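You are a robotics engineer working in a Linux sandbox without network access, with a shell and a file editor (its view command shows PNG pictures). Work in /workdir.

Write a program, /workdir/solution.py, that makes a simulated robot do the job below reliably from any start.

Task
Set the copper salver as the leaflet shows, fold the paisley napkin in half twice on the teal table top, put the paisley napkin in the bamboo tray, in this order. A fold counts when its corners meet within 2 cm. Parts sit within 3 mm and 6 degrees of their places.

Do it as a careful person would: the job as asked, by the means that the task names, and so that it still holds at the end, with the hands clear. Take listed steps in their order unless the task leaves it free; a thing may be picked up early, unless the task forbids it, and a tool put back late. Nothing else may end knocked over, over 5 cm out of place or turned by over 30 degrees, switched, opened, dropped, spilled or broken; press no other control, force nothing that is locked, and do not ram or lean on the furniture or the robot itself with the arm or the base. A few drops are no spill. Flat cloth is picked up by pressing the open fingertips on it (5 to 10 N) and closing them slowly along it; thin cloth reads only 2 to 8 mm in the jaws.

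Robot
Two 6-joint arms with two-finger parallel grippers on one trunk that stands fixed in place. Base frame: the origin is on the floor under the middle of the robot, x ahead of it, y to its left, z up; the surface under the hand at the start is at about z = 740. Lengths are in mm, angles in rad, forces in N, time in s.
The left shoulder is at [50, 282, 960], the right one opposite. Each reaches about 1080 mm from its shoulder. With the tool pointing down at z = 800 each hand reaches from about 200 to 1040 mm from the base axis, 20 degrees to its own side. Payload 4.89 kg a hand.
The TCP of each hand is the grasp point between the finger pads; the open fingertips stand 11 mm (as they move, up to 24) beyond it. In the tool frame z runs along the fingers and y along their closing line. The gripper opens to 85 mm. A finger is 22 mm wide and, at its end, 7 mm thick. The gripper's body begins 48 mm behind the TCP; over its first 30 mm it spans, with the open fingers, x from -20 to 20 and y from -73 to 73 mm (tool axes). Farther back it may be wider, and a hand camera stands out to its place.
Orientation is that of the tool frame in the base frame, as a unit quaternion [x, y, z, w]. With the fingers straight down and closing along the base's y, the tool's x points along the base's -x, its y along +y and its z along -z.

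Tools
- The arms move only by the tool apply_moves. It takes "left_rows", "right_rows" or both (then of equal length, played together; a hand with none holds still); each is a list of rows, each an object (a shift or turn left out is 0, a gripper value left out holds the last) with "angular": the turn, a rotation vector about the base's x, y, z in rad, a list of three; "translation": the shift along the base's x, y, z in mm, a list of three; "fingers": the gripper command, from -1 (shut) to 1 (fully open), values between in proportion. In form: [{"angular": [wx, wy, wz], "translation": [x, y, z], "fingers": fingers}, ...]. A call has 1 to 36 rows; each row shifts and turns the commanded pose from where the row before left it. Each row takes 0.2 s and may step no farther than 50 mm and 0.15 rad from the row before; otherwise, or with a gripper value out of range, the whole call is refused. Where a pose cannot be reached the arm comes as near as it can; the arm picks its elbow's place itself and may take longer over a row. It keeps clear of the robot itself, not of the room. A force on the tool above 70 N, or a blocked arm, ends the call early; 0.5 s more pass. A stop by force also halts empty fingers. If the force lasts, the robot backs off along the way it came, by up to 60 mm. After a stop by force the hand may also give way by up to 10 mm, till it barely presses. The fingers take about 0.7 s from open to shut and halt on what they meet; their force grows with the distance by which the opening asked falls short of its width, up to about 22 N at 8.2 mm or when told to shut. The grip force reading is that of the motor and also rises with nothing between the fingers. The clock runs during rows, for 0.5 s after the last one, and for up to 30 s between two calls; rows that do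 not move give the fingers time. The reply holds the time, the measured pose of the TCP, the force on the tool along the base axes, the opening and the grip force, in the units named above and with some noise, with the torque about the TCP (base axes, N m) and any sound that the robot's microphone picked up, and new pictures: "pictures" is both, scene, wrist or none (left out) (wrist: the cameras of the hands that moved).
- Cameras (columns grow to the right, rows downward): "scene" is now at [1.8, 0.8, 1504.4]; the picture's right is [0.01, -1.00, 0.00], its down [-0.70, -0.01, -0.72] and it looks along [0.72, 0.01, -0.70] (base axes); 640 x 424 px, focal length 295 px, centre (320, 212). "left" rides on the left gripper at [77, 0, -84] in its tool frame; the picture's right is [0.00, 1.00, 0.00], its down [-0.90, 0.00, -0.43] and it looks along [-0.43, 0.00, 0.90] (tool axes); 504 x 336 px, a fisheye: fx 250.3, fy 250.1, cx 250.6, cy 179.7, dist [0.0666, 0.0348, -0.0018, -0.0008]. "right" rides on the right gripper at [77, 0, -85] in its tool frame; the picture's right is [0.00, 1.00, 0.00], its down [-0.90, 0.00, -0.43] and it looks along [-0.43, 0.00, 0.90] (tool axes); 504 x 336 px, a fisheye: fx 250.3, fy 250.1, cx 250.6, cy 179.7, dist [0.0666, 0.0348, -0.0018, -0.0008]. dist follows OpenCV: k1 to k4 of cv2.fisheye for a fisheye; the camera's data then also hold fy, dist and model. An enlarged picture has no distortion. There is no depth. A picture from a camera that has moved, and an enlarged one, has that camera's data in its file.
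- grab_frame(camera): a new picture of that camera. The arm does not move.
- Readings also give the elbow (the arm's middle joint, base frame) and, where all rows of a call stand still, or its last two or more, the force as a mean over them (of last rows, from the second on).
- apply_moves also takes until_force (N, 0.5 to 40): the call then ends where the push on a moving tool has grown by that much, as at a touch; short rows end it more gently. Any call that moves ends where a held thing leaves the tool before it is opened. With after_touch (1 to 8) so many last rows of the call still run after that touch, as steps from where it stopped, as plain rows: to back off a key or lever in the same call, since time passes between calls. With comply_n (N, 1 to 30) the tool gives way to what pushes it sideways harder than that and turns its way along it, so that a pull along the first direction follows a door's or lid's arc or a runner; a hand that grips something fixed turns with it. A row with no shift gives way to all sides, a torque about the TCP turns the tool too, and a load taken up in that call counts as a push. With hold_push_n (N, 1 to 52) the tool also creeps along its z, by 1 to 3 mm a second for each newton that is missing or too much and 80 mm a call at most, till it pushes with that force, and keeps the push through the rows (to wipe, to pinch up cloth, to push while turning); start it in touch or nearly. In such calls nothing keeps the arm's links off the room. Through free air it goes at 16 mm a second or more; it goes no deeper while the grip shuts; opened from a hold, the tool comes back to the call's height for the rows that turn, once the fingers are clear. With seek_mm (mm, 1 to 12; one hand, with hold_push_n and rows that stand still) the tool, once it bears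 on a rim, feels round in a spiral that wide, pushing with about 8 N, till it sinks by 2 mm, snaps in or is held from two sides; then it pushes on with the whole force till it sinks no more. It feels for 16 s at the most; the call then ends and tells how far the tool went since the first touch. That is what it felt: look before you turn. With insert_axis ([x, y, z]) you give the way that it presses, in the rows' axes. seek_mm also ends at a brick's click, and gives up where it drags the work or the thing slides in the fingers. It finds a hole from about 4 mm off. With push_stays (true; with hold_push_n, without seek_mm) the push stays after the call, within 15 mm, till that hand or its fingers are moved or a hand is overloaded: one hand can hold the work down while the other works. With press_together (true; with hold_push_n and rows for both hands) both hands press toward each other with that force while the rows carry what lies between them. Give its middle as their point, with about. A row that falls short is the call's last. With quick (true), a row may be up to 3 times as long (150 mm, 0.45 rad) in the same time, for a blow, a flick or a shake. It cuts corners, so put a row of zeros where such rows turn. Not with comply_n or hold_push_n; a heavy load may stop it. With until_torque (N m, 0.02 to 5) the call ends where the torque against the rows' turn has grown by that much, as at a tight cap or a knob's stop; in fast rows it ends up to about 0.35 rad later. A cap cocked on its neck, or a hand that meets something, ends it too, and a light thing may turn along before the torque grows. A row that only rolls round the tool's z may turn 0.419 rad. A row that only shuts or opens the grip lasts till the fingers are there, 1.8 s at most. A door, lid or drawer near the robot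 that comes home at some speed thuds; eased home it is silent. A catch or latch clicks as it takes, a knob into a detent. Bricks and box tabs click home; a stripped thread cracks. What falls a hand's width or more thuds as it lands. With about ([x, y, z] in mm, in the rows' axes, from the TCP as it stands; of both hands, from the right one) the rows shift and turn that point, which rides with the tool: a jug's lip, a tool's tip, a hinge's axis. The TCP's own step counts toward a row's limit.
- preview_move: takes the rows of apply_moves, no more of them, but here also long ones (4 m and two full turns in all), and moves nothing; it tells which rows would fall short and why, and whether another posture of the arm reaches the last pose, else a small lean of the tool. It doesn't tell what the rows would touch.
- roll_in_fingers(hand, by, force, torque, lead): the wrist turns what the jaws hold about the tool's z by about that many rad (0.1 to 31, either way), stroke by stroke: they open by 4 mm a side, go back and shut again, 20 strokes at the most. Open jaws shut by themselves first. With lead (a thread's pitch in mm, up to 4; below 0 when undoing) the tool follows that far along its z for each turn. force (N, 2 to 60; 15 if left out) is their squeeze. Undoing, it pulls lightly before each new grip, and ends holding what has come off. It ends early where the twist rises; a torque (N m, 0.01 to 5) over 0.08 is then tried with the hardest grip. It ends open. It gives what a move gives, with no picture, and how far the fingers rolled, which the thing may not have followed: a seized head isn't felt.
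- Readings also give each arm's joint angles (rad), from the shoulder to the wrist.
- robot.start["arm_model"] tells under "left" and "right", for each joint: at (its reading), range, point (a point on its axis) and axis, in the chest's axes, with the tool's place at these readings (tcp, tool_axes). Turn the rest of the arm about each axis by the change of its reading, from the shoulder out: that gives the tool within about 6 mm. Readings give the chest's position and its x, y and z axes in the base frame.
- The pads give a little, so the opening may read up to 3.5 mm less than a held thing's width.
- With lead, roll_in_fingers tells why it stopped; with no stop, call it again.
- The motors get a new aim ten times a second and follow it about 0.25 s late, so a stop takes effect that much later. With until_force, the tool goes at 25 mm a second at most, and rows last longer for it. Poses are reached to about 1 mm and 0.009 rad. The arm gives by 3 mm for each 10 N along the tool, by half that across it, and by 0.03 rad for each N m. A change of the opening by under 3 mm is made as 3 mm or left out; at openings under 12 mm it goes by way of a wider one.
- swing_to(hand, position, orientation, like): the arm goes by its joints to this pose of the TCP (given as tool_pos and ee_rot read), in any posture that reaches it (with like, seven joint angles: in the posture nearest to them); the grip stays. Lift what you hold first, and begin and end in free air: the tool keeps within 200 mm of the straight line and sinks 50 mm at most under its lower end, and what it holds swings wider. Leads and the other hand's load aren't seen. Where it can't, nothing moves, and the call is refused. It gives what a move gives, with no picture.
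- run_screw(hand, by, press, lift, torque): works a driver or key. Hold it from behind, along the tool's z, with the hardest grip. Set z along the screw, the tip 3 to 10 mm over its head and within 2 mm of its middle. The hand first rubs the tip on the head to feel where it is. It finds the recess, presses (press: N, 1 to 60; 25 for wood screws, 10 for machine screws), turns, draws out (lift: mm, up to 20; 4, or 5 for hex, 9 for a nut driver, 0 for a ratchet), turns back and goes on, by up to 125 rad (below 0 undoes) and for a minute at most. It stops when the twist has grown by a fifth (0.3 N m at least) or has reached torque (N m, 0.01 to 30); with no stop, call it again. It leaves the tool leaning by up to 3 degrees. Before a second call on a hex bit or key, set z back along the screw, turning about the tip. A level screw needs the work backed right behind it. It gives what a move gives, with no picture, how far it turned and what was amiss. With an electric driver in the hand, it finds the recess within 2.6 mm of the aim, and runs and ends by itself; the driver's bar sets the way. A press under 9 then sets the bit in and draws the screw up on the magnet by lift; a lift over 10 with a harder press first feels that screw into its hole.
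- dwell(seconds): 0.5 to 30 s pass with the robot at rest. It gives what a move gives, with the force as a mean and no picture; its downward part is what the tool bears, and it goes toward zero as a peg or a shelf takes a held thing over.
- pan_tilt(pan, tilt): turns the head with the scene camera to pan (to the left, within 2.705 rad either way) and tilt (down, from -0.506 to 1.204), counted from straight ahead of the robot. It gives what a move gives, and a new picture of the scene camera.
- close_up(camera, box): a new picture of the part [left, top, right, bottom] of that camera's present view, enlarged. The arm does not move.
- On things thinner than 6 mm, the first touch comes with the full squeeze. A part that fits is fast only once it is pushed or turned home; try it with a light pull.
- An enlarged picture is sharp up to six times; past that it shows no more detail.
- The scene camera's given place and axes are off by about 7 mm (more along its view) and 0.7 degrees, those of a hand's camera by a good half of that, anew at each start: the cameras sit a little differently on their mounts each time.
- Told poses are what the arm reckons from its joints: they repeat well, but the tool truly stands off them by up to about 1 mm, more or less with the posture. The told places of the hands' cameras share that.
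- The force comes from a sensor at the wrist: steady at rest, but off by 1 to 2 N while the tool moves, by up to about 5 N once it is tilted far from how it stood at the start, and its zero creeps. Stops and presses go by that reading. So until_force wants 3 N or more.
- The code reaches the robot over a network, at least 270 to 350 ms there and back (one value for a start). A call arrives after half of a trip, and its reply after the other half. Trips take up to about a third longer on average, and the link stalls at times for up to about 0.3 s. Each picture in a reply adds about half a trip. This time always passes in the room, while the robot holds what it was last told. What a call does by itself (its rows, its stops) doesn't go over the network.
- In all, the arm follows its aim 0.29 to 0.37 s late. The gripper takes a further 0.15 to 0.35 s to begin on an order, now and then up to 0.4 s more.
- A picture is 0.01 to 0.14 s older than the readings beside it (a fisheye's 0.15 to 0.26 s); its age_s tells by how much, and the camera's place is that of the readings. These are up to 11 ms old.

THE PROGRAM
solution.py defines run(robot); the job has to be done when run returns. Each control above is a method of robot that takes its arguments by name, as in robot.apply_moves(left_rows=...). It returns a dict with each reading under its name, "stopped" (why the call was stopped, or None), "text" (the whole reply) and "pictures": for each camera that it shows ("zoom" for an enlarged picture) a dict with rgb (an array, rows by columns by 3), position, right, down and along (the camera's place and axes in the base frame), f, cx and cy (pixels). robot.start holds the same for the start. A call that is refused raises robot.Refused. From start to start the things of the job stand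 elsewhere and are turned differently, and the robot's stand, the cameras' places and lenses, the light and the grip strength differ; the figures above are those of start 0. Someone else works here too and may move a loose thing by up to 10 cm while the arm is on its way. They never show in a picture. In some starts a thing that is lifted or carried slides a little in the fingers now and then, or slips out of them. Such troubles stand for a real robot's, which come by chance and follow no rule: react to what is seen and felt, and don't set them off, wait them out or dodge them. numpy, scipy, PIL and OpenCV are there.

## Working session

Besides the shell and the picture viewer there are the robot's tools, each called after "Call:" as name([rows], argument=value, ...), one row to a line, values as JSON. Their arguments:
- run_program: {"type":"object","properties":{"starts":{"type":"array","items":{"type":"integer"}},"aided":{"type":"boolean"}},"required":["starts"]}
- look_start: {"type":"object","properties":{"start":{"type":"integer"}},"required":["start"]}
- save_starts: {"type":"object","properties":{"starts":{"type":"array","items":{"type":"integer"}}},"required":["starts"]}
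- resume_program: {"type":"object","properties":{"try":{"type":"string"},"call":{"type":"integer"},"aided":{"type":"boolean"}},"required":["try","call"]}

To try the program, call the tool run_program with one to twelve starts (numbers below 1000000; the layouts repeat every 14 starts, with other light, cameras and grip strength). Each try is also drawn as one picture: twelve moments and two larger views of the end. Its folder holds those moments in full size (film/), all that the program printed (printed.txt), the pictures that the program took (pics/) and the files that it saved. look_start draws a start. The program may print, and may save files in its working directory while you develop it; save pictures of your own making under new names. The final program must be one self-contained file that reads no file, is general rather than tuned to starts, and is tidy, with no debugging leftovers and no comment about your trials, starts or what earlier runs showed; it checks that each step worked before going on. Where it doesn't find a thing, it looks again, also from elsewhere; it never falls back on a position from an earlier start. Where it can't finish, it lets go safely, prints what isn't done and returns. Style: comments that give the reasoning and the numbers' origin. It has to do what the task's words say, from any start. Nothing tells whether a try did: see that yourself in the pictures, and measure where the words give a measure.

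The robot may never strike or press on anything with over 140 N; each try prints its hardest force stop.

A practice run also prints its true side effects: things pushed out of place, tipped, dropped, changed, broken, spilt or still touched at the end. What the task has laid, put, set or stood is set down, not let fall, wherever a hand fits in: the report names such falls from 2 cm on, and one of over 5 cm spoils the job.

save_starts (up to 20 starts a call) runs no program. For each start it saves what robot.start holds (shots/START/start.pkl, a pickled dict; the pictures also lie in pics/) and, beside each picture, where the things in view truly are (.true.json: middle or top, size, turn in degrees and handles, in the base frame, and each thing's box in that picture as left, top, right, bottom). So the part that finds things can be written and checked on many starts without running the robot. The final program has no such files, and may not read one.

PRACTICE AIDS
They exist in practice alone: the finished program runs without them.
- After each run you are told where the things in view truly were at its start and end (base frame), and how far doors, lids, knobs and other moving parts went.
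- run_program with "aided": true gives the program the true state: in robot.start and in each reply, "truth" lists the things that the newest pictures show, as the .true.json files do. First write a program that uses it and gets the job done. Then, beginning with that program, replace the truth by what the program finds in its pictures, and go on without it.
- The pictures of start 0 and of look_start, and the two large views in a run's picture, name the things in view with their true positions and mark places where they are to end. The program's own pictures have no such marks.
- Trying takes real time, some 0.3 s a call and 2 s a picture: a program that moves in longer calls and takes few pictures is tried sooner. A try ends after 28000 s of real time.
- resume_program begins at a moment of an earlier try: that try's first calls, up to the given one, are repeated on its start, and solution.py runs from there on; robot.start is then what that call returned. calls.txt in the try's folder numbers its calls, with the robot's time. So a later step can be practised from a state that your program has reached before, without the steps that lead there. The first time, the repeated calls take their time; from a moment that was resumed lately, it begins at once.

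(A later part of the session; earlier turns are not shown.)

```bash
cd /workdir; cat dev/dbg.py dev/var.py dev/xh.py dev/x3.py dev/rp.py dev/show.py dev/multi.py
```

```text
# ===== development wrapper (not part of the final program)
import pickle, sys, time, traceback
LOG=[]; TXT=[]; TRUTH={}
def D(*a): TXT.append(' '.join(np.array2string(np.asarray(x,float),precision=2,suppress_small=True) if isinstance(x,(np.ndarray,float)) else str(x) for x in a))
_print=print
def print(*a): _print(*a); D('PRINT',*a)
class Spy:
    def __init__(s,r): s.r=r; s.start=r.start; s.Refused=r.Refused; s.n=0; s.state=r.start
    def __getattr__(s,name):
        def call(**k):
            r=getattr(s.r,name)(**k); s.n+=1
            if 'left_tool_pos' in r: s.state=r
            if r.get('truth'): TRUTH['t']=r['truth']
            st=[f.name for f in traceback.extract_stack()[:-1] if f.name not in('<lambda>','call','look','look_closely','<module>','run','_run','run_path','_run_code','_run_module_code','_run_module_as_main')]
            if r.get('stopped') and 'until_force' not in k: D(s.n,'STOP',r['stopped'][:90],'/'.join(st))
            for c,p in r['pictures'].items():
                cam=k.get('camera',c); rig=TRUTH.get('rig')
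                LOG.append(dict(tag='%d %s'%(s.n,'/'.join(st[-2:])),n=s.n,cam=cam,pic=p,err=None if rig is None or cam=='scene' else rig.error[cam],truth=r.get('truth'),state={a:b for a,b in s.state.items() if a not in('pictures','text','arm_model','truth')}))
            TRUTH['n']=s.n
            return r
        return call
_NM={'sugar pot':POT,'sugar pot lid':LID,'glass holder':HOLDER,'guest glass':GLASS}
def true_part(part):
    best=None
    for t in TRUTH.get('t') or []:
        if _NM.get(t['name']) is part.kind:
            p=np.array(t['centre'])+[0,0,part.kind.rim-part.kind.top/2]; a=np.radians(t['yaw'])
            if part.kind is HOLDER: p[:2]-=9.3*heading(a)
            if best is None or length(p-part.place)<length(best[0]-part.place): best=(p,a,t['tilt'])
    return best
def spy_fit(name):
    f=globals()[name]
    def g(*a,**k):
        t0=time.process_time(); sc,o=f(*a,**k); who=sys._getframe(1).f_code.co_name
        if isinstance(o,Salver):
            t=[t for t in TRUTH.get('t') or [] if t['name']=='copper salver']
            D(TRUTH['n'],name,who,sc,o.middle,float(np.degrees(o.yaw)),*(['ERR',o.middle-t[0]['centre'][:2]] if t else []))
        else:
            t=true_part(o); D(TRUTH['n'],name,who,o.kind.name,sc,o.place,'tilt',float(np.degrees(o.tilt)),*(['ERR',o.place-t[0],t[2]] if t else []),'cpu %.1f'%(time.process_time()-t0))
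        return sc,o
    globals()[name]=g
for _n in('fit_standing','fit_leaning','fit_held','fit_salver'): spy_fit(_n)
def spy_method(cls,name,after):
    f=getattr(cls,name)
    def g(self,*a,**k):
        r=f(self,*a,**k); after(self,r,*a); return r
    g.__name__=name; setattr(cls,name,g)
spy_method(Rig,'__init__',lambda s,r,*a:TRUTH.update(rig=s))
spy_method(Rig,'calibrate',lambda s,r,h,*a:D('calib',h,s.error[h]*[1,1,1,1e3,1e3,1e3]))
spy_method(TeaSet,'survey',lambda s,r:D(TRUTH['n'],'survey',*[x for p in s.loose for x in (p.kind.name,p.place[:2],None if p.handle is None else int(np.degrees(bearing(p.handle))))]))
spy_method(TeaSet,'plan_grip',lambda s,r,*a:D(TRUTH['n'],'grip',*[np.array([bearing(-R[:,0]),np.arccos(min(1,-R[2,2]))]) for R in r]))
spy_method(TeaSet,'plan_carry',lambda s,r,p,*a:D(TRUTH['n'],'carry',*[int(q[2]-p.kind.grip-TABLE) for q,_ in r[::3]]))
spy_method(TeaSet,'align',lambda s,r,p,g,n:D(TRUTH['n'],'aligned',p.foot-g.foot,n))
spy_method(TeaSet,'lower',lambda s,r,p,g,*a:D(TRUTH['n'],'lower',r,p.foot-g.foot,bool(s.rig.now['stopped'])))
_run=run
def run(robot):
    try: _run(Spy(robot))
    finally:
        pickle.dump(LOG,open('log.pkl','wb')); open('dbg.txt','w').write('\n'.join(TXT)+'\n')
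VAR={0:dict(lay='hang'),5:dict(),10:dict(lay='hang',dy=-30),6:dict(H3=90)}

STARTS={545.4:0,626.3:1,693.0:2,544.4:3,674.4:4,684.9:5,595.9:6,395.5:7,631.7:8,720.2:9,683.9:10,652.7:11,576.5:12,512.9:13}
def nap(r):
    for t in r.get('truth') or []:
        if t['name']=='paisley napkin': return t
def snap(rig,tag,c,h=220,quiet=False):
    v=View(rig.robot.start['pictures']['scene']); u=v.pixel(c); k=h*v.focal[0]/length(c-v.eye)
    r=rig.robot.close_up(camera='scene',box=[int(u[0]-k),int(u[1]-k*.66),int(u[0]+k),int(u[1]+k*.66)]); LOG[-1]['tag']+=' '+tag
    t=nap(r)
    for cam in('right','left'): t=t or nap(rig.robot.grab_frame(camera=cam))
    C=np.array(t['own_corners'])
    D('#',tag,C.astype(int).tolist(),'top',t['top_z'],'open',t['lies_open'],'d03 %.0f d12 %.0f max %.0f'%(length(C[0]-C[3]),length(C[1]-C[2]),max(length(a-c) for a in C for c in C)))
    return C
def fing(w): return {'fingers':float(np.clip(w/85*2-1,-1,1))}
def pinch(rig,hs,w0,push=9,dw=4):
    rig.play({h:[STILL]*5 for h in hs},hold_push_n=push)
    rig.play({h:[fing(w) for w in np.arange(w0-dw,12,-dw)]+[fing(0)]*2 for h in hs},hold_push_n=push)
    D('  pinch',[rig.width(h) for h in hs],[rig.place(h)[2] for h in hs])
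def spread(rig,hs,w1,push):
    rows=[fing(w) for w in np.arange(16,w1,6)]+[fing(w1)]+[STILL]*2
    if push:
        rig.play({h:[STILL]*4 for h in hs},hold_push_n=push)
        rig.play({h:rows for h in hs},hold_push_n=push)
    else: rig.play({h:rows for h in hs})
    D('  spread',[rig.place(h)[2] for h in hs])
def mv(rig,ways,step=15,**k):
    try: rig.move(ways,step=step,**k)
    except Trouble as t: D('TROUBLE',t)
def top_view(rig,c,tag,hand='right',h=200):
    R=pointing_down(0,-0.25); p=within_reach(hand,at(c,TABLE+h)-R@[77,0,-84]+[0,0,84],R)
    rig.travel({hand:(p,R)},width=85); rig.look(hand); LOG[-1]['tag']+=' '+tag

def hide(rig):
    rig.robot.pan_tilt(pan=2.5,tilt=-0.4)
    mv(rig,{h:[(at(rig.place(h),max(950,rig.place(h)[2])),None),(np.array([250,650*SIDE[h],950]),pointing_down(SIDE[h]*1.5))] for h in SIDE},step=45,strict=False)
def tilted(h,t,a=0): return turn([0,0,a])@turn([0,-t,0])@pointing_down(-SIDE[h]*np.pi/2)
def press_drag(rig,tracks,push,w=0):
    # tracks: hand -> list of (xy,yaw)
    rig.travel({h:(at(t[0][0],774),pointing_down(t[0][1])) for h,t in tracks.items()},width=w)
    rig.play({h:[STILL]*5 for h in tracks},hold_push_n=push)
    rows={h:[{'translation':[*(b[0]-a[0]),0],'angular':[0,0,b[1]-a[1]]} for a,b in zip(t,t[1:])]+[STILL] for h,t in tracks.items()}
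    rig.play(rows,hold_push_n=push)
    D('  dragged',*[x for h,t in tracks.items() for x in (rig.place(h)-at(t[-1][0],740),np.array(rig.now[h+'_contact_force']))])
    mv(rig,{h:[(rig.place(h)+45*UP,None)] for h in tracks},strict=False)
def rigid_tracks(P,c0,c1,ang,n):
    return {h:[(c0+(c1-c0)*k+turn([0,0,ang*k])[:2,:2]@(p-c0),y+ang*k) for k in np.linspace(0,1,n+1)] for h,(p,y) in P.items()}

def tip_pose(h,tip,t,a=0):
    R=tilted(h,t,a); return (np.array(tip,float)-25*R[:,2],R)
def scoop(rig,Y,edge,V,W,side=None):
    t=np.radians(V.get('tau',60)); tip={h:np.array([edge-V.get('gap',12),y,V.get('zf',739)]) for h,y in Y.items()}
    mv(rig,{h:[(at(rig.place(h),max(rig.place(h)[2],850)),None),tip_pose(side or h,tip[h]+[-30,0,90],t/2),tip_pose(side or h,tip[h]+[-40,0,0],t)] for h in Y},step=30,width=W)
    mv(rig,{h:[tip_pose(side or h,tip[h],t)] for h in Y},step=10)
    for h in Y: rig.look(h); LOG[-1]['tag']+=' pre'
    rig.jaws(list(Y),0); D('  widths',[rig.width(h) for h in Y])
    return tip,t
def fold(rig,Y,F_of,edge,V,tag,m,W):
    tip,t=scoop(rig,Y,edge,V,W)
    s1=V.get('far',200)-322+75
    mv(rig,{h:[tip_pose(h,tip[h]+[s,0,z],t*k) for s,z,k in [(-10,25,.85),(s1*.6,70,.6),(s1,125,.45),(s1+70,150,.3)]] for h in Y})
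    Dn=snap(rig,tag+'up',(tip['left']+tip['right'])/2+[100,0,50],240)
    for h in Y: rig.look(h); LOG[-1]['tag']+=' '+tag+'up'
    E=F_of(Dn)
    mv(rig,{h:[tip_pose(h,at(E[h]+[s-m,0],740+z),t*k) for s,z,k in [(-130,135,.15),(-70,100,0),(-20,45,0),(0,V.get('ze'+tag,10),0)]] for h in Y})
    D('  held',[rig.width(h) for h in Y],'tips',*[rig.place(h)[:2] for h in Y])
    rig.jaws(list(Y),V.get('open',50))
    mv(rig,{h:[(rig.place(h)+60*UP,None)] for h in Y})
def _run(robot):
    rig=Rig(robot); n=STARTS[robot.start['left_tool_pos'][0]]; V=VAR.get(n,{}); D('variant',n,V)
    tr={t['name']:t for t in robot.start['truth']}
    C=np.array(tr['paisley napkin']['own_corners']); edge=tr['teal table top']['top'][0]-365
    u=unit((C[3]+C[2]-C[0]-C[1])[:2]); v=unit((C[0]-C[1])[:2]); a=bearing(v)-np.pi/2; oh=V.get('oh',35); pv=16
    P={'left':(C[0,:2]+(oh+15)*u-25*v,a-np.pi/2),'right':(C[1,:2]+(oh+15)*u+25*v,a+np.pi/2)}
    c0=(C[0]+C[1])[:2]/2; c1=np.array([edge-oh,c0[1]])
    press_drag(rig,rigid_tracks(P,c0,c1,-a,int(length(c1-c0)/8)+2),V.get('push',6))
    C=snap(rig,'over',at(c1+[100,0],740),240)
    fold(rig,{'left':C[0,1]-pv,'right':C[1,1]+pv},lambda Dn:{'left':Dn[3,:2]-[0,pv],'right':Dn[2,:2]+[0,pv]},edge,V,'f1',V.get('m',27),55)
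    rig.park()
    C=snap(rig,'fold1',at(c1+[140,0],750),230)
    c0=C[:,:2].mean(0)-[80,0]; v=unit((C[0]+C[3]-C[1]-C[2])[:2]); a=bearing(v)-np.pi/2
    c1=np.array([edge-10+172,c0[1]+V.get('dy',0)])
    press_drag(rig,rigid_tracks({'right':(c0,a-.8)},c0,c1,np.pi/2-a+0.17,24),V.get('push2',8),85)
    C=snap(rig,'turned',at(c1,750),230)
    N=(C[0]+C[3])[:2]/2; u=unit((C[1]+C[2]-C[0]-C[3])[:2]); v=np.array([-u[1],u[0]]); a=bearing(u)
    c0=N-83*v; c1=np.array([edge-oh,c1[1]])
    press_drag(rig,rigid_tracks({'right':(c0+100*u,a)},c0,c1,-a,8),V.get('push2',8),85)
    rig.park(['right'])
    C=snap(rig,'over2',at(c1+[140,0],750),230)
    N=(C[0]+C[3])[:2]/2; wd=V.get('wd',148)
    fold(rig,{'left':N[1]-pv,'right':N[1]-wd},lambda Dn:{'left':(Dn[1]+Dn[2])[:2]/2-[0,pv],'right':(Dn[1]+Dn[2])[:2]/2-[0,wd]},edge,V,'f2',V.get('m2',27),65)
    rig.park()
    C=snap(rig,'fold2',at(c1+[140,0],750),150)
    K=C[:,:2].mean(0); top_view(rig,K-[85,85],'top2')
    c0=K-[V.get('len',162),83]; c1=np.array([edge-oh,c0[1]])
    press_drag(rig,rigid_tracks({'right':(c0+[70,0],0)},c0,c1,0,10),V.get('push2',8),85)
    C=snap(rig,'over3',at(c1+[80,0],750),150)
    h='right'; tip,t=scoop(rig,{h:c1[1]+V.get('off3',0)},edge,V,75,side='left'); tip=tip[h]
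    T=tr['guest basket']; ty=np.radians((T['yaw']+45)%90-45); tc=np.array(T['top'][:2])
    if V.get('lay')=='hang':
        a=ty; w=heading(a); e=tc-62*w
        way=[(tip+[-10,0,25],t*.9,0),(tip+[20,0,120],t*.7,0),(tip+[60,0,210],t*.6,0),(at(e+150*w,745+200),t*.6,a),(at(e+150*w,745+158),t*.6,a),(at(e+100*w,745+135),t*.5,a),(at(e+40*w,745+70),t*.3,a),(at(e,745+14),0,a)]
    else:
        a=ty+np.pi/2; w=heading(a); e=tc-62*w; H=V.get('H3',70)
        way=[(tip+[-10,0,25],t*.9,0),(tip+[10,0,H+30],t*.7,0.1),(at(e+230*w,740+H+30),t*.5,a),(at(e+150*w,740+H),t*.5,a),(at(e+40*w,745+H*.8),t*.3,a),(at(e,745+14),0,a)]
    mv(rig,{h:[tip_pose('left',*x) for x in way[:3]]})
    snap(rig,'carry',way[2][0],200)
    mv(rig,{h:[tip_pose('left',*x) for x in way[3:]]})
    D('held',rig.width(h)); rig.jaws([h],45)
    mv(rig,{h:[(rig.place(h)+80*UP,None)]})
    top_view(rig,tc,'top3'); rig.park([h])
    snap(rig,'end',at(tc,750),190)
    hide(rig)
# offline helpers for logs of the real program
import pickle,numpy as np,cv2,glob,time
for f in sorted(glob.glob('/workdir/src/*.py')): exec(open(f).read())
def log(run): return pickle.load(open('/workdir/runs/%s/log.pkl'%run,'rb'))
def entry(L,n): return [e for e in L if e['n']==n][0]
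def rot(e,hand): return Rotation.from_quat(e['state'][hand+'_ee_rot']).as_matrix()
def view(e): return View(e['pic']) if e['cam']=='scene' else View(e['pic'],rot(e,e['cam']),e['err'])
# usage: show.py RUNDIR n1 n2 ... -> m0.png (pictures of those calls from log.pkl)
import sys,pickle,cv2,numpy as np
L=pickle.load(open(sys.argv[1]+'/log.pkl','rb')); want=[int(a) for a in sys.argv[2:]]
ims=[]
for e in L:
    if e['n'] in want:
        im=np.ascontiguousarray(e['pic']['rgb'][...,::-1]); h=420; im=cv2.resize(im,(im.shape[1]*h//im.shape[0],h),interpolation=cv2.INTER_AREA)
        cv2.putText(im,e['tag'],(3,15),0,0.5,(0,255,255),1); ims.append(im)
rows=[];cur=[]
for im in ims:
    if sum(i.shape[1] for i in cur)+im.shape[1]>1700: rows.append(cur);cur=[]
    cur.append(im)
rows.append(cur); W=max(sum(i.shape[1] for i in r) for r in rows)
cv2.imwrite('/workdir/m0.png',np.vstack([np.pad(np.hstack(r),((0,0),(0,W-sum(i.shape[1] for i in r)),(0,0))) for r in rows]))
# usage: multi.py RUNNO regex cols width -> m0.png
import sys,pickle,cv2,glob,re,numpy as np
ims=[];w=int(sys.argv[4])
for d in sorted(glob.glob('/workdir/runs/%03d_start*'%int(sys.argv[1])),key=lambda d:int(d.split('start')[1])):
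    for e in pickle.load(open(d+'/log.pkl','rb')):
        if re.search(sys.argv[2],d.split('_')[-1]+' '+e['tag']+' '+e['cam']):
            im=np.ascontiguousarray(e['pic']['rgb'][...,::-1]); h=w*2//3
            k=min(w/im.shape[1],h/im.shape[0]); im=cv2.resize(im,None,fx=k,fy=k,interpolation=cv2.INTER_AREA)[:h,:w]
            im=np.pad(im,((0,h-im.shape[0]),(0,w-im.shape[1]),(0,0)))
            cv2.putText(im,d.split('start')[-1]+' '+e['tag'].split('/')[-1].split(' ')[-1]+' '+str(e.get('n','')),(3,14),0,0.5,(0,255,255),1); ims.append(im)
c=int(sys.argv[3]); ims+=[ims[0]*0]*(-len(ims)%c)
cv2.imwrite('/workdir/m0.png',np.vstack([np.hstack(ims[i:i+c]) for i in range(0,len(ims),c)]))
```

```bash
cd /workdir; cat src/c_find.py src/e_tea.py
```

```text
# ---------------------------------------------------------------- the tea set: what it looks like

@dataclass(frozen=True, eq=False)
class Kind:
    """A sort of part; its frame has the origin in the middle of the rim (a lid's: of the disc)."""
    name: str
    radius: float       # of the rim
    rim: float          # height of the rim over the foot
    top: float          # height of the highest point over the foot
    seat: float         # height of the foot over the table once the part is in its place
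    grip: float         # height of the TCP over the foot when the part is held
    width: float        # between the jaws
    outline: Outline


# Sizes measured in rectified close-ups. Each grip lets the fingertips overlap the part by
# 14 mm (knob) to 30 mm, and keeps them above the salver's edge or the holder's rim.
POT = Kind("sugar pot", 29, 40, 40, 4, 34, 58, Outline([(0, 0, 0, 29, 0), (0, 0, 0, 26.9, 0)]))
LID = Kind("lid", 29, 10, 31, 37, 41, 16, Outline([(0, 0, 0, 29, 0), (0, 0, 19, 8, 0)]))
HOLDER = Kind("glass holder", 25.8, 40, 40, 4, 35, 51, Outline([(0, 0, 0, 25.8, 0), (0, 0, 0, 23.8, 0)]))
GLASS = Kind("glass", 27, 80, 80, 14, 72, 53,
             Outline([(0, 0, 0, 27, 0), (0, 0, 0, 24.9, 0), (0, 0, -3.7, 26.6, 1), (0, 0, -3.3, 24.8, -1)]))
KINDS = {POT: 1, LID: 1, HOLDER: 2, GLASS: 2}       # and how many there are of each
HANDLE = 44.0                                       # a holder's handle ends this far from its axis

# The salver's frame: x towards the single far ring, z = 0 on the table. Its edge is a bead
# 11 mm up; the rings stand 10 mm up. The leaflet puts the pot in the far ring and the
# holders in the two near ones, with their handles to the right.
SALVER_HALF = np.array([80.0, 95.0])
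POT_RING = np.array([36.0, 0.0])
HOLDER_RINGS = np.array([[-32.0, -45.0], [-32.0, 45.0]])
HANDLE_TURN = -np.pi / 2
SALVER = Outline(lines=[((side * 79.7, -76, 10.5), (side * 79.7, 76, 10.5)) for side in (-1, 1)]
                 + [((-61, side * 94.7, 10.5), (61, side * 94.7, 10.5)) for side in (-1, 1)])


@dataclass(eq=False)
class Part:
    kind: Kind
    place: np.ndarray               # middle of the rim
    axis: np.ndarray                # unit vector from the foot to the rim
    handle: np.ndarray = None       # a holder's: unit vector from the axis to the handle

    @property
    def foot(self):
        return self.place - self.kind.rim * self.axis

    @property
    def tilt(self):
        return float(np.arccos(np.clip(self.axis[2], -1, 1)))


@dataclass
class Salver:
    middle: np.ndarray
    yaw: float

    def spot(self, offset):
        return self.middle + np.asarray(offset) @ turn([0, 0, self.yaw])[:2, :2].T

    def distance(self, places):
        """From its edge; zero on it."""
        local = (places - self.middle) @ turn([0, 0, self.yaw])[:2, :2]
        return length(np.maximum(abs(local) - SALVER_HALF, 0))


def is_copper(rgb):
    """Copper is a deep orange; the bamboo and the gold rims have far more green in them."""
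    return (coolness(rgb) < -0.3) & (rgb[..., 1] < 0.68 * rgb[..., 0].astype(float))


def looks_like(kind, view, place, axis=UP):
    """Tell the round things apart by their colours, inside the rim and on it."""
    def ring(radii):
        spots = heading(np.linspace(0, 2 * np.pi, 48, endpoint=False))[:, None] * np.array(radii)[:, None]
        return coolness(view.sample(place + spots @ leaning(axis)[:, :2].T))

    low, middle, high = np.percentile(ring(np.arange(3, kind.radius - 5, 2)), [15, 50, 85])
    rim = ring(kind.radius - np.array([0.5, 1.0, 1.5]))
    if kind is POT:         # white sugar in a teal rim
        return -0.3 < low < 0.12 and np.median(rim.max(-1)) > 0.15
    if kind is LID:         # teal all over
        return middle > 0.15 and np.median(rim.max(-1)) > 0.12
    if kind is HOLDER:      # bare metal
        return middle > -0.35 and high < 0.15 and np.median(rim) < 0.15
    gold = np.median(rim.min(-1))
    return gold < min(0.05, middle - 0.1) or (gold < -0.2 and middle > -0.55)


def round_things(views, kind, low, high, slack=0.0):
    """Circles of a kind's rim in a rectangle, at the height of a part that stands on the table:
    (score, place, clearest view), best first. Slack, in mm, admits parts that lean."""
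    grid = level_grid(low, high, TABLE + kind.rim + 4 * slack)
    axis = steps(kind.radius + 6, 1.0)
    spots = lattice(axis, axis)
    radii = [kind.radius] if kind is LID else [kind.radius + 0.2, kind.radius - 2.3]
    ring = sum(np.exp(-0.5 * ((length(spots) - radius) / (0.6 + slack / 2)) ** 2) for radius in radii)
    kernels = (heading(2 * bearing(spots[:, ::-1])) * ring[:, None] / ring.sum()).reshape(len(axis), -1, 2)
    maps = []
    for view in views:
        field = edge_field(view.sample(grid), 0.8 + slack / 2) * view.shows(grid, 4)[..., None]
        score = sum(cv2.filter2D(field[..., i], -1, kernels[..., i]) for i in (0, 1))
        maps.append(ndimage.maximum_filter(score, 3))
    # Views must agree on a circle, which tells its height; but the fingers or a glass may
    # hide it in some, so the best two decide. They may differ by 2 mm from the arm's own error.
    score = cv2.GaussianBlur(np.sort(maps, 0)[-2:].mean(0), (0, 0), 0.7)
    rows, cols = np.nonzero((score == ndimage.maximum_filter(score, 15)) & (score > 0.18))
    found = []
    for i, j in zip(rows, cols):
        clearest = np.argsort([-one[i, j] for one in maps])[:2]        # glare may spoil the colours in one
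        fitting = [views[index] for index in clearest if looks_like(kind, views[index], grid[i, j])]
        if fitting:
            found.append((float(score[i, j]) - 0.04 * (len(clearest) - len(fitting)), grid[i, j], fitting[0]))
    return sorted(found, key=lambda one: -one[0])


def find_handle(view, place, axis, expected=None):
    """The direction of a holder's handle: a grey wire, 4 mm thick, that leaves the rim
    2 mm under its top and runs level for 14 mm. None if no direction stands out."""
    frame = leaning(axis)
    angles = np.radians(np.arange(0, 360, 0.5))
    out, aside = (heading(angles + quarter) @ frame[:, :2].T for quarter in (0, np.pi / 2))
    wire = place - 2 * axis + out[:, None] * np.arange(28.5, 40)[:, None]

    def greyness(offset):
        return np.exp(-(coolness(view.sample(wire + offset * aside[:, None])) / 0.14) ** 2).mean(-1)

    score = (greyness(-0.8) + greyness(0.8)) / 2 - np.maximum(greyness(-6), greyness(6)) / 2
    flanks = Outline(lines=[((28, side, -2), (39, side, -2)) for side in (-1.9, 1.9)])
    score += flanks.match([view], np.tile(place, (len(angles), 1)), frame @ turn(angles[:, None] * UP), 0.4)
    score = ndimage.gaussian_filter1d(score, 3, mode="wrap")
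    if expected is not None:
        score[out @ expected < np.cos(0.45)] = 0
    best = score.argmax()
    rival = score[abs(wrapped(angles - angles[best])) > 0.4].max()
    return out[best] if score[best] > max(0.55, rival + 0.15) else None


def fit_standing(kind, views, guess, span, axis=UP):
    """Score and Part for a rim at the guessed height and lean, within span mm of the guess."""
    freedoms = [shift((1, 0, 0), span), shift((0, 1, 0), span)]
    score, place, _ = kind.outline.fit(views, guess, leaning(axis), freedoms)
    return score, Part(kind, place, axis)


def fit_leaning(kind, views, guess, span):
    """Score and Part for a rim that may lean by 30 degrees. It takes views from two sides:
    one view of a circle fits two leans equally well."""
    freedoms = [shift((1, 0, 0), span, 2), shift((0, 1, 0), span, 2), shift(UP, 9, 3),
                pivot((1, 0, 0), 0.45, 0.15), pivot((0, 1, 0), 0.45, 0.15)]
    score, place, rotation = kind.outline.fit(views, guess, np.eye(3), freedoms, grain=2, keep=10)
    return score, Part(kind, place, rotation[:, 2])


def fit_held(view, expected, jaws):
    """Score and Part for a part in the jaws. The flat pads leave it free to slide between
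    them, down by as much as they overlap it, and to swing about their closing line; of the
    lid they hide too much to tell a swing. Weight pulls it straight down, so the rest is
    believed only if the picture is much the clearer for it."""
    kind = expected.kind
    depth = 8 if kind is LID else 16
    freedoms = [shift(np.cross(jaws, UP), 7, cost=0.025), shift(UP, depth + 2), shift(jaws, 1, cost=0.04)]
    if kind is not LID:
        freedoms.append(pivot(jaws, 0.24, 0.08, cost=0.3))
    score, place, rotation = kind.outline.fit([view], expected.place - (depth - 3) * UP, leaning(expected.axis), freedoms)
    return score, Part(kind, place, rotation[:, 2])


def fit_salver(views, guess, span):
    """Score and Salver, by its outer edge: the rings' shine changes with the view, while
    copper against teal is plain from everywhere."""
    plain = [view.recoloured(100 + 200 * np.clip(coolness(view.rgb), -0.45, 0.1)[..., None].repeat(2, -1))
             for view in views]
    grain = max(1.0, span / 6)
    freedoms = [shift((1, 0, 0), span, grain), shift((0, 1, 0), span, grain), pivot(UP, span / 120, grain / 80)]
    score, place, rotation = SALVER.fit(plain, at(guess.middle, TABLE), turn([0, 0, guess.yaw]),
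                                        freedoms, grain=grain, keep=2)
    return score, Salver(place[:2], float(bearing(rotation[:, 0])))


# ---------------------------------------------------------------- the tea set: handling it

TEA = "left"                # the hand on the salver's side
CHECK = 0.33                # a rim that is there scores 0.4 to 0.85, chance alignments under 0.3


class Lost(Trouble):
    """The part left the fingers."""


def posts(parts):
    """Parts as upright cylinders to keep clear of: rows of x, y, radius and top."""
    rows = [(0, 0, 0, 0)]
    for part in parts:
        kind, slant = part.kind, np.sin(part.tilt)
        if kind is LID:
            rows += [(*part.place[:2], 29, part.place[2] + 4 + 29 * slant),
                     (*(part.place + 20 * part.axis)[:2], 9, part.place[2] + 22)]
        else:
            rows += [(*end[:2], kind.radius, part.place[2] + kind.radius * slant) for end in (part.place, part.foot)]
        if kind is HOLDER and part.handle is None:
            rows.append((*part.place[:2], HANDLE, part.place[2]))
        elif kind is HOLDER:
            end = part.place + (HANDLE - 9) * part.handle
            rows.append((*end[:2], 9, end[2] + 2))
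    return np.array(rows, float)


def gaps(points, obstacles):
    """For every point and post: the level gap between them, and how far the post's top is higher."""
    return (length(points[..., None, :2] - obstacles[:, :2]) - obstacles[:, 2],
            obstacles[:, 3] - points[..., None, 2])


class TeaSet:
    """Sets the salver, one part at a time; each is looked at before, in and after the grip."""

    def __init__(self, rig, table, salver):
        self.rig, self.table, self.salver = rig, table, salver
        self.loose = []         # parts as last seen
        self.seated = []        # (kind, offset in the salver's frame) of the parts that are in place
        self.leaflet = salver.middle[0] + 110       # its foot is 115 mm or more behind the salver's middle

    # -- where things are

    def in_place(self, kind, offset):
        """The Part as it would stand at this offset on the salver."""
        place = at(self.salver.spot(offset), TABLE + kind.seat + kind.rim)
        handle = at(heading(self.salver.yaw + HANDLE_TURN), 0) if kind is HOLDER else None
        return Part(kind, place, UP, handle)

    def others(self, part):
        return [one for one in self.loose if one is not part] + [self.in_place(*one) for one in self.seated]

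    def watch_from(self, camera, height, yaw=0.0):
        """Bring the hand camera over a place, as near to looking straight down as reach allows."""
        for lean, back in lattice([-0.3, -0.1, 0.1], [0]).tolist() + lattice([0.1], np.arange(25, 300, 25)).tolist():
            rotation = pointing_down(yaw, lean)
            place = at(camera - [back, 0], TABLE + height) - rotation @ [77, 0, -84]
            if place[0] < self.leaflet - 60 and reachable(TEA, place, rotation):
                return self.rig.travel({TEA: (place, rotation)}, width=OPEN)
        raise Trouble("no place to look from is in reach")

    def seek_salver(self, view):
        """Score and Salver from a wide search in one view."""
        grid = level_grid(self.salver.middle - 240, self.salver.middle + 240, TABLE + 8, 4)
        _, middle, yaw = best_rectangle(is_copper(view.sample(grid)), grid, 2 * SALVER_HALF)
        return fit_salver([view], Salver(middle, yaw), 18)

    def measure_salver(self):
        """From straight above, where all four edges show alike."""
        for offset in ((-20, 0), (-20, 0), (-90, 0), (-20, 0)):
            self.watch_from(self.salver.middle + offset, 265)
            view = self.rig.look(TEA)
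            score, salver = max(fit_salver([view], self.salver, 6), self.seek_salver(view), key=lambda one: one[0])
            moved = length(salver.middle - self.salver.middle)
            if score > 0.25:
                self.salver = salver
            if score > 0.45 and moved < 25:
                return view
        raise Trouble("the salver was not found")

    def salver_has_moved(self):
        """With a part in the jaws half of the edge is hidden: too little to measure it by, but
        enough to notice that someone has put the salver elsewhere."""
        view = self.rig.look(TEA)
        score, _ = fit_salver([view], self.salver, 6)
        wide_score, wide = self.seek_salver(view) if score < 0.25 else (0, None)
        return wide_score > max(score + 0.1, 0.3) and length(wide.middle - self.salver.middle) > 20

    def survey(self):
        """Find the salver and all loose parts, from further places while some are missing."""
        wanted = {kind: count - sum(one is kind for one, _ in self.seated) for kind, count in KINDS.items()}
        views = [self.measure_salver()]
        middle = self.salver.middle
        low = np.array([self.table.near - 90, middle[1] - 300])
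        high = np.array([middle[0] + 150, self.table.left + 60])
        for offsets in ([(-80, 190), (-170, 130), (-150, -40)], [(-230, -90), (-240, 190), (-30, 230), (-30, 20)]):
            for offset in offsets:
                self.watch_from(middle + offset, 330)
                views.append(self.rig.look(TEA))
            self.loose = []
            found = [(score, kind, place, view) for kind in KINDS if wanted[kind]
                     for score, place, view in round_things(views, kind, low, high)]
            for score, kind, place, view in sorted(found, key=lambda one: -one[0]):
                if score > 0.28 and self.missing(wanted, kind) and self.is_free(place):
                    self.loose.append(Part(kind, place, UP, find_handle(view, place, UP) if kind is HOLDER else None))
            if not any(self.missing(wanted, kind) for kind in KINDS):
                return
        for kind in KINDS:          # what is still missing may lean on something
< truncated lines 292-339 >
...3)
        room = np.minimum(room, 5 * (points[..., 2] - floor).min(-1))
        room = np.minimum(room, (self.leaflet + 0.25 * (points[..., 2] - TABLE) - points[..., 0]).min(-1))
        return np.where(reachable(TEA, places, rotations) & reachable(TEA, places + 75 * UP, rotations), room, -99)

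    def plan_grip(self, part, goal):
        """The tool's orientations for taking a part and for setting it down at the goal.

        The wrist may lean about the closing line, which adds reach and keeps the pads upright.
        Room round the fingers counts most; then little turning and little lean.
        """
        kind, obstacles = part.kind, posts(self.others(part))
        yaws = np.linspace(-np.pi, np.pi, 72, endpoint=False)
        tipped = leaning(part.axis)
        take, put = part.foot + kind.grip * part.axis, goal.foot + kind.grip * UP
        best = (-np.inf, None, None)
        for lean in (0.0, 0.15, 0.3, 0.45, 0.6):
            first = np.array([pointing_down(yaw, lean) for yaw in yaws])
            second, pairs = first, lattice(range(72), range(72))
            cost = 1.0 * abs(wrapped(yaws[pairs[:, 1]] - self.salver.yaw))
            if kind is HOLDER:      # the handle settles the turn, and must stay clear of the fingers
                handle = bearing(tipped.T @ part.handle)
                second, pairs = turn([0, 0, bearing(goal.handle) - handle]) @ first, np.tile(np.arange(72), (2, 1)).T
                askew = np.arcsin(abs(np.sin(yaws - handle)))
                cost = np.where(askew < 0.75, 8 * askew, 200)
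            first = tipped @ first
            taking = self.clearance(take, first, kind.width + 16, obstacles)[pairs[:, 0]]
            putting = self.clearance(put, second, kind.width + 14, obstacles)[pairs[:, 1]]
            swing = abs(roll_of(TEA, take, first)[pairs[:, 0]] - roll_of(TEA, put, second)[pairs[:, 1]])
            worth = np.minimum(taking, 14) + np.minimum(putting, 8) - 1.5 * swing - 12 * lean - cost
            worth += 5 * np.minimum(np.minimum(taking, putting), 0)
            i, j = pairs[worth.argmax()]
            best = max(best, (worth.max(), first[i], second[j]), key=lambda one: one[0])
        if best[0] < -60:
            raise Trouble(f"there is no room or no reach to handle the {kind.name}")
        return best[1:]

    def plan_carry(self, part, goal, last):
        """Poses that carry the held part to over its goal, with the tool ending in orientation last.

        A part may slide down in the fingers by as much as they overlap it, so it is carried
        that much higher than whatever lies on the way. A fall does less harm from low down, so of
        several curves over the table the lowest and shortest is taken.
        """
        rig, kind = self.rig, part.kind
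        start, first = rig.place(TEA), rig.rotation(TEA)
        overlap = kind.top - kind.grip + fingertip(kind.width)
        rim = np.array([at(spot, 0) for spot in kind.radius * heading(np.arange(12) * np.pi / 6)] + [np.zeros(3)])
        body = part.foot - overlap * part.axis + rim @ leaning(part.axis).T
        if kind is HOLDER:
            body = np.vstack([body, part.foot + (17 - overlap) * part.axis + HANDLE * part.handle])
        shape = np.vstack([gripper_points(kind.width), (body - start) @ first])
        end = goal.foot - last @ first.T @ (part.foot - start)
        ends = rig.legs(TEA, [(end, last)])
        share = np.linspace(0, 1, 3 + int(max(length(end - start) / 15, length(np.diff(ends[:, 3:], axis=0)[0]) / 0.12)))
        turns = np.array([turn(one[3:6]) @ pointing_down(one[6]) for one in np.linspace(*ends, len(share))])
        obstacles, share = posts(self.others(part)), share[:, None]
        best = (np.inf, None)
        for bend in lattice(steps(240, 60), steps(240, 60)) * min(1.0, length((end - start)[:2]) / 150):
            track = start[:2] + share * (end - start)[:2] + 2 * share * (1 - share) * bend
            points = np.c_[track, np.zeros(len(track))][:, None] + shape @ np.swapaxes(turns, 1, 2)
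            level, under = gaps(points, obstacles)
            height = np.maximum(np.where(level < 9, under, 0).max((1, 2)), TABLE + 12 - points[..., 2].min(1)) + 3
            height = ndimage.maximum_filter1d(height, 3)
            places = np.c_[track, height]
            brink = np.maximum(self.table.near + 60 - track[:, 0], track[:, 1] - self.table.left + 60)
            stray = np.maximum(self.salver.middle[1] - 150 - track[:, 1], points[..., 0].max(1) - self.leaflet)
            cost = height - TABLE - kind.grip + 3 * np.maximum(np.maximum(brink, stray), 0)
            cost = (cost + 1000 * ~reachable(TEA, places, turns)).mean() * (50 + length(np.diff(track, axis=0)).sum())
            best = min(best, (cost, places), key=lambda one: one[0])
        return list(zip(best[1], turns))

    # -- doing

    def recheck(self, part, span):
        """Measure a part afresh from where the hand is; Trouble if it is not within span mm."""
        view = self.rig.look_closely(TEA, part.place, 56)
        score, seen = fit_standing(part.kind, [view], part.place, span, part.axis)
        if score < CHECK or not looks_like(part.kind, view, seen.place, seen.axis):
            raise Trouble(f"the {part.kind.name} is no longer where it was seen")
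        part.place = seen.place
        return view

    def take(self, part, goal):
        """Grip a part; returns the orientation in which the tool is to set it down."""
        rig, kind = self.rig, part.kind
        if kind is HOLDER:
            self.watch_from(part.place[:2] - [40, 0], 225)
            view = self.recheck(part, 8)
            handle = find_handle(view, part.place, part.axis)
            part.handle = handle if handle is not None else part.handle
            if part.handle is None:
                raise Trouble("the handle of a glass holder was not seen")
        first, last = self.plan_grip(part, goal)
        rise = kind.top - kind.grip + 36        # the fingertips stop 12 mm or more over the part
        rig.travel({TEA: (at(part.place, CLEAR), first)}, width=kind.width + 16)
        self.recheck(part, 8)
        rig.go(TEA, part.foot + (kind.grip + rise) * part.axis, first, step=20)
        view = self.recheck(part, 5)
        if kind is HOLDER and find_handle(view, part.place, part.axis, part.handle) is None:
            raise Trouble("the glass holder has been turned")
        rig.go(TEA, part.foot + (kind.grip + rise) * part.axis, first)
        row = {"translation": (-part.axis * rise / 10).tolist()}
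        if rig.play({TEA: [row] * 10}, until_force=5):
            raise Trouble(f"the fingers met something on their way round the {kind.name}")
        self.recheck(part, 4)
        rig.jaws([TEA], 0)
        if abs(rig.width(TEA) - kind.width) > 5:
            raise Trouble(f"the jaws closed to {rig.width(TEA):.0f} mm, which is not the {kind.name}")
        jaws = rig.rotation(TEA)[:, 1]          # they have pushed the part to their middle
        part.place = part.place - jaws * (jaws @ (part.foot + kind.grip * part.axis - rig.place(TEA)))
        return last

    def shift_held(self, part, action):
        """Do a move with a part in the jaws, keeping track of where the part is."""
        rig = self.rig
        before, old = rig.place(TEA), rig.rotation(TEA)
        try:
            result = action()
        finally:
            change = rig.rotation(TEA) @ old.T
            part.place, part.axis = rig.place(TEA) + change @ (part.place - before), change @ part.axis
            part.handle = None if part.handle is None else change @ part.handle
            if "left the tool" in (rig.now["stopped"] or "") or rig.width(TEA) < part.kind.width - 8:
                raise Lost(f"the {part.kind.name} slipped out of the fingers")
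        return result

    def measure_held(self, part):
        """Where the part really is in the jaws; if the picture is unclear, the reckoning stands."""
        view = self.rig.look_closely(TEA, part.place - 6 * UP, 50)
        score, seen = fit_held(view, part, self.rig.rotation(TEA)[:, 1])
        if score < (0.25 if part.kind is LID else CHECK):
            return
        slid = length(seen.place - part.place) > 4
        part.place, part.axis = seen.place, seen.axis
        handle = find_handle(view, part.place, part.axis, part.handle) if part.kind is HOLDER else None
        # Closing jaws turn a holder by up to 4 degrees, and this view is no better than that.
        if handle is not None and (slid or handle @ part.handle > np.cos(np.radians(7))):
            part.handle = handle if slid else unit(handle + part.handle)

    def align(self, part, goal, nudge):
        """Move the held part, at its present height, upright and straight over the goal."""
        change = leaning(part.axis).T if part.tilt > 0.035 else np.eye(3)
        if part.kind is HOLDER:
            change = turn([0, 0, wrapped(bearing(goal.handle) - bearing(change @ part.handle))]) @ change
        foot = part.foot if part.tilt > 0.035 else part.place - part.kind.rim * UP
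        place = at(goal.foot[:2] + nudge, foot[2]) + change @ (self.rig.place(TEA) - foot)
        self.shift_held(part, lambda: self.rig.go(TEA, place, change @ self.rig.rotation(TEA), step=10))

    def carry(self, part, goal, last):
        rig = self.rig
        self.shift_held(part, lambda: rig.go(TEA, rig.place(TEA) + 12 * UP, step=10))
        way = self.plan_carry(part, goal, last)
        self.shift_held(part, lambda: rig.move({TEA: way}, step=25))

    def lower(self, part, goal, nudge=(0, 0)):
        """Lower the held part till it bears; says whether that is at the height of the goal.
        If not, it is lifted again."""
        rig = self.rig
        for _ in range(2):
            self.measure_held(part)
            large = length((part.foot - goal.foot)[:2]) > 6 or part.tilt > 0.06
            self.align(part, goal, nudge)
            if not large:
                break
        # The deepest seat, a holder, takes a glass by 30 mm; the rings and the pot take 7 mm.
        entry = goal.foot[2] + (30 if part.kind is GLASS else 7)
        if part.foot[2] > entry + 5:
            self.shift_held(part, lambda: rig.sink(TEA, part.foot[2] - entry - 4, 4, 4))
        if not rig.now["stopped"]:
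            self.shift_held(part, lambda: rig.sink(TEA, part.foot[2] - goal.foot[2] + 5, 1.2, 4))
        if part.foot[2] > goal.foot[2] + 3:
            self.measure_held(part)         # it may only have slid in the fingers
        if part.foot[2] < goal.foot[2] + 3:
            return True
        self.shift_held(part, lambda: rig.go(TEA, rig.place(TEA) + max(5, entry + 6 - part.foot[2]) * UP, step=6))
        return False

    def put(self, part, goal, last):
        """Carry the held part to its place and seat it; failing that, take it back."""
        origin, first = copy.copy(part), self.rig.rotation(TEA)
        self.carry(part, goal, last)
        # Every seat has 1.5 to 2 mm of play. If the foot stays up on its edge, feel round it.
        for nudge in [np.zeros(2)] * 2 + list(2.2 * heading(np.radians([0, 180, 60, 240, 120, 300]))):
            if self.salver_has_moved():
                break
            if self.lower(part, goal, nudge):
                return
        if origin.tilt < 0.06 and self.salver.distance(origin.place[:2]) > 40:
            self.carry(part, origin, first)
            self.lower(part, origin)
        raise Trouble(f"the {part.kind.name} does not go into its seat")

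    def let_go(self, kind):
        """Set down whatever is held, open only a little among the other parts, and rise."""
        rig = self.rig
        if rig.now[TEA + "_grip_force"] > 8 and rig.width(TEA) > 8 and not rig.now["stopped"]:
            rig.sink(TEA, rig.place(TEA)[2] - TABLE - kind.grip + 3, 2, 4)
        if rig.width(TEA) > 8:
            rig.jaws([TEA], min(OPEN, max(rig.width(TEA), kind.width + 14)))
        rig.go(TEA, at(rig.place(TEA), max(CLEAR, rig.place(TEA)[2] + 35)), step=15, strict=False)

    def inspect(self, kind, offset):
        """After letting go: (is the part well in its place, the Part as seen or None)."""
        self.measure_salver()
        goal = self.in_place(kind, offset)
        view = self.rig.look_closely(TEA, goal.place, 56)
        score, part = fit_standing(kind, [view], goal.place, 6)
        if kind is HOLDER:
            part.handle = find_handle(view, part.place, UP)
        if score < CHECK + 0.07 or not is_seated(part, goal):
            part = self.examine(kind, goal.place)
        return part is not None and is_seated(part, goal), part

    def set_part(self, kind, ring):
        """Bring one part of a kind to a ring, or onto the part that stands there."""
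        under = [offset for _, offset in self.seated if length(offset - ring) < 10]
        offset = under[0] if under else ring
        part, problem = None, None
        for _ in range(8):
            try:
                if part is None:
                    self.survey()
                    there = [one for one in self.loose if one.kind is kind]
                    if not there:
                        raise Trouble(f"no loose {kind.name} was found")
                    part = min(there, key=lambda one: length(one.place[:2] - self.salver.spot(ring)))
                try:
                    goal = self.in_place(kind, offset)
                    self.put(part, goal, self.take(part, goal))
                finally:
                    self.let_go(kind)
                self.loose = [one for one in self.loose if one is not part]
                done, part = self.inspect(kind, offset)
                if done:
                    local = (part.place[:2] - self.salver.middle) @ turn([0, 0, self.salver.yaw])[:2, :2]
                    # It is within the ring's play of the middle, and the picture is good to 1 mm.
                    self.seated.append((kind, offset if under else (local + ring) / 2))
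                    return
                problem = f"the {kind.name} does not sit as it should"
            except Trouble as trouble:
                part, problem = None, trouble
            print(f"Again: {problem}")
        raise Trouble(problem)

    def set_all(self):
        """In the leaflet's order; the far side of each pair first, so nothing is carried over it."""
        self.set_part(POT, POT_RING)
        self.set_part(LID, POT_RING)
        for kind in (HOLDER, GLASS):
            for ring in HOLDER_RINGS:
                self.set_part(kind, ring)


def is_seated(part, goal):
    """Inside the task's 3 mm and 6 degrees, with a margin for the measurement."""
    turned = 0.0
    if part.kind is HOLDER:
        turned = np.inf if part.handle is None else abs(wrapped(bearing(part.handle) - bearing(goal.handle)))
    return length((part.place - goal.place)[:2]) < 2.8 and abs(part.place - goal.place)[2] < 3.5 \
        and part.tilt < np.radians(4) and turned < np.radians(3.5)
```

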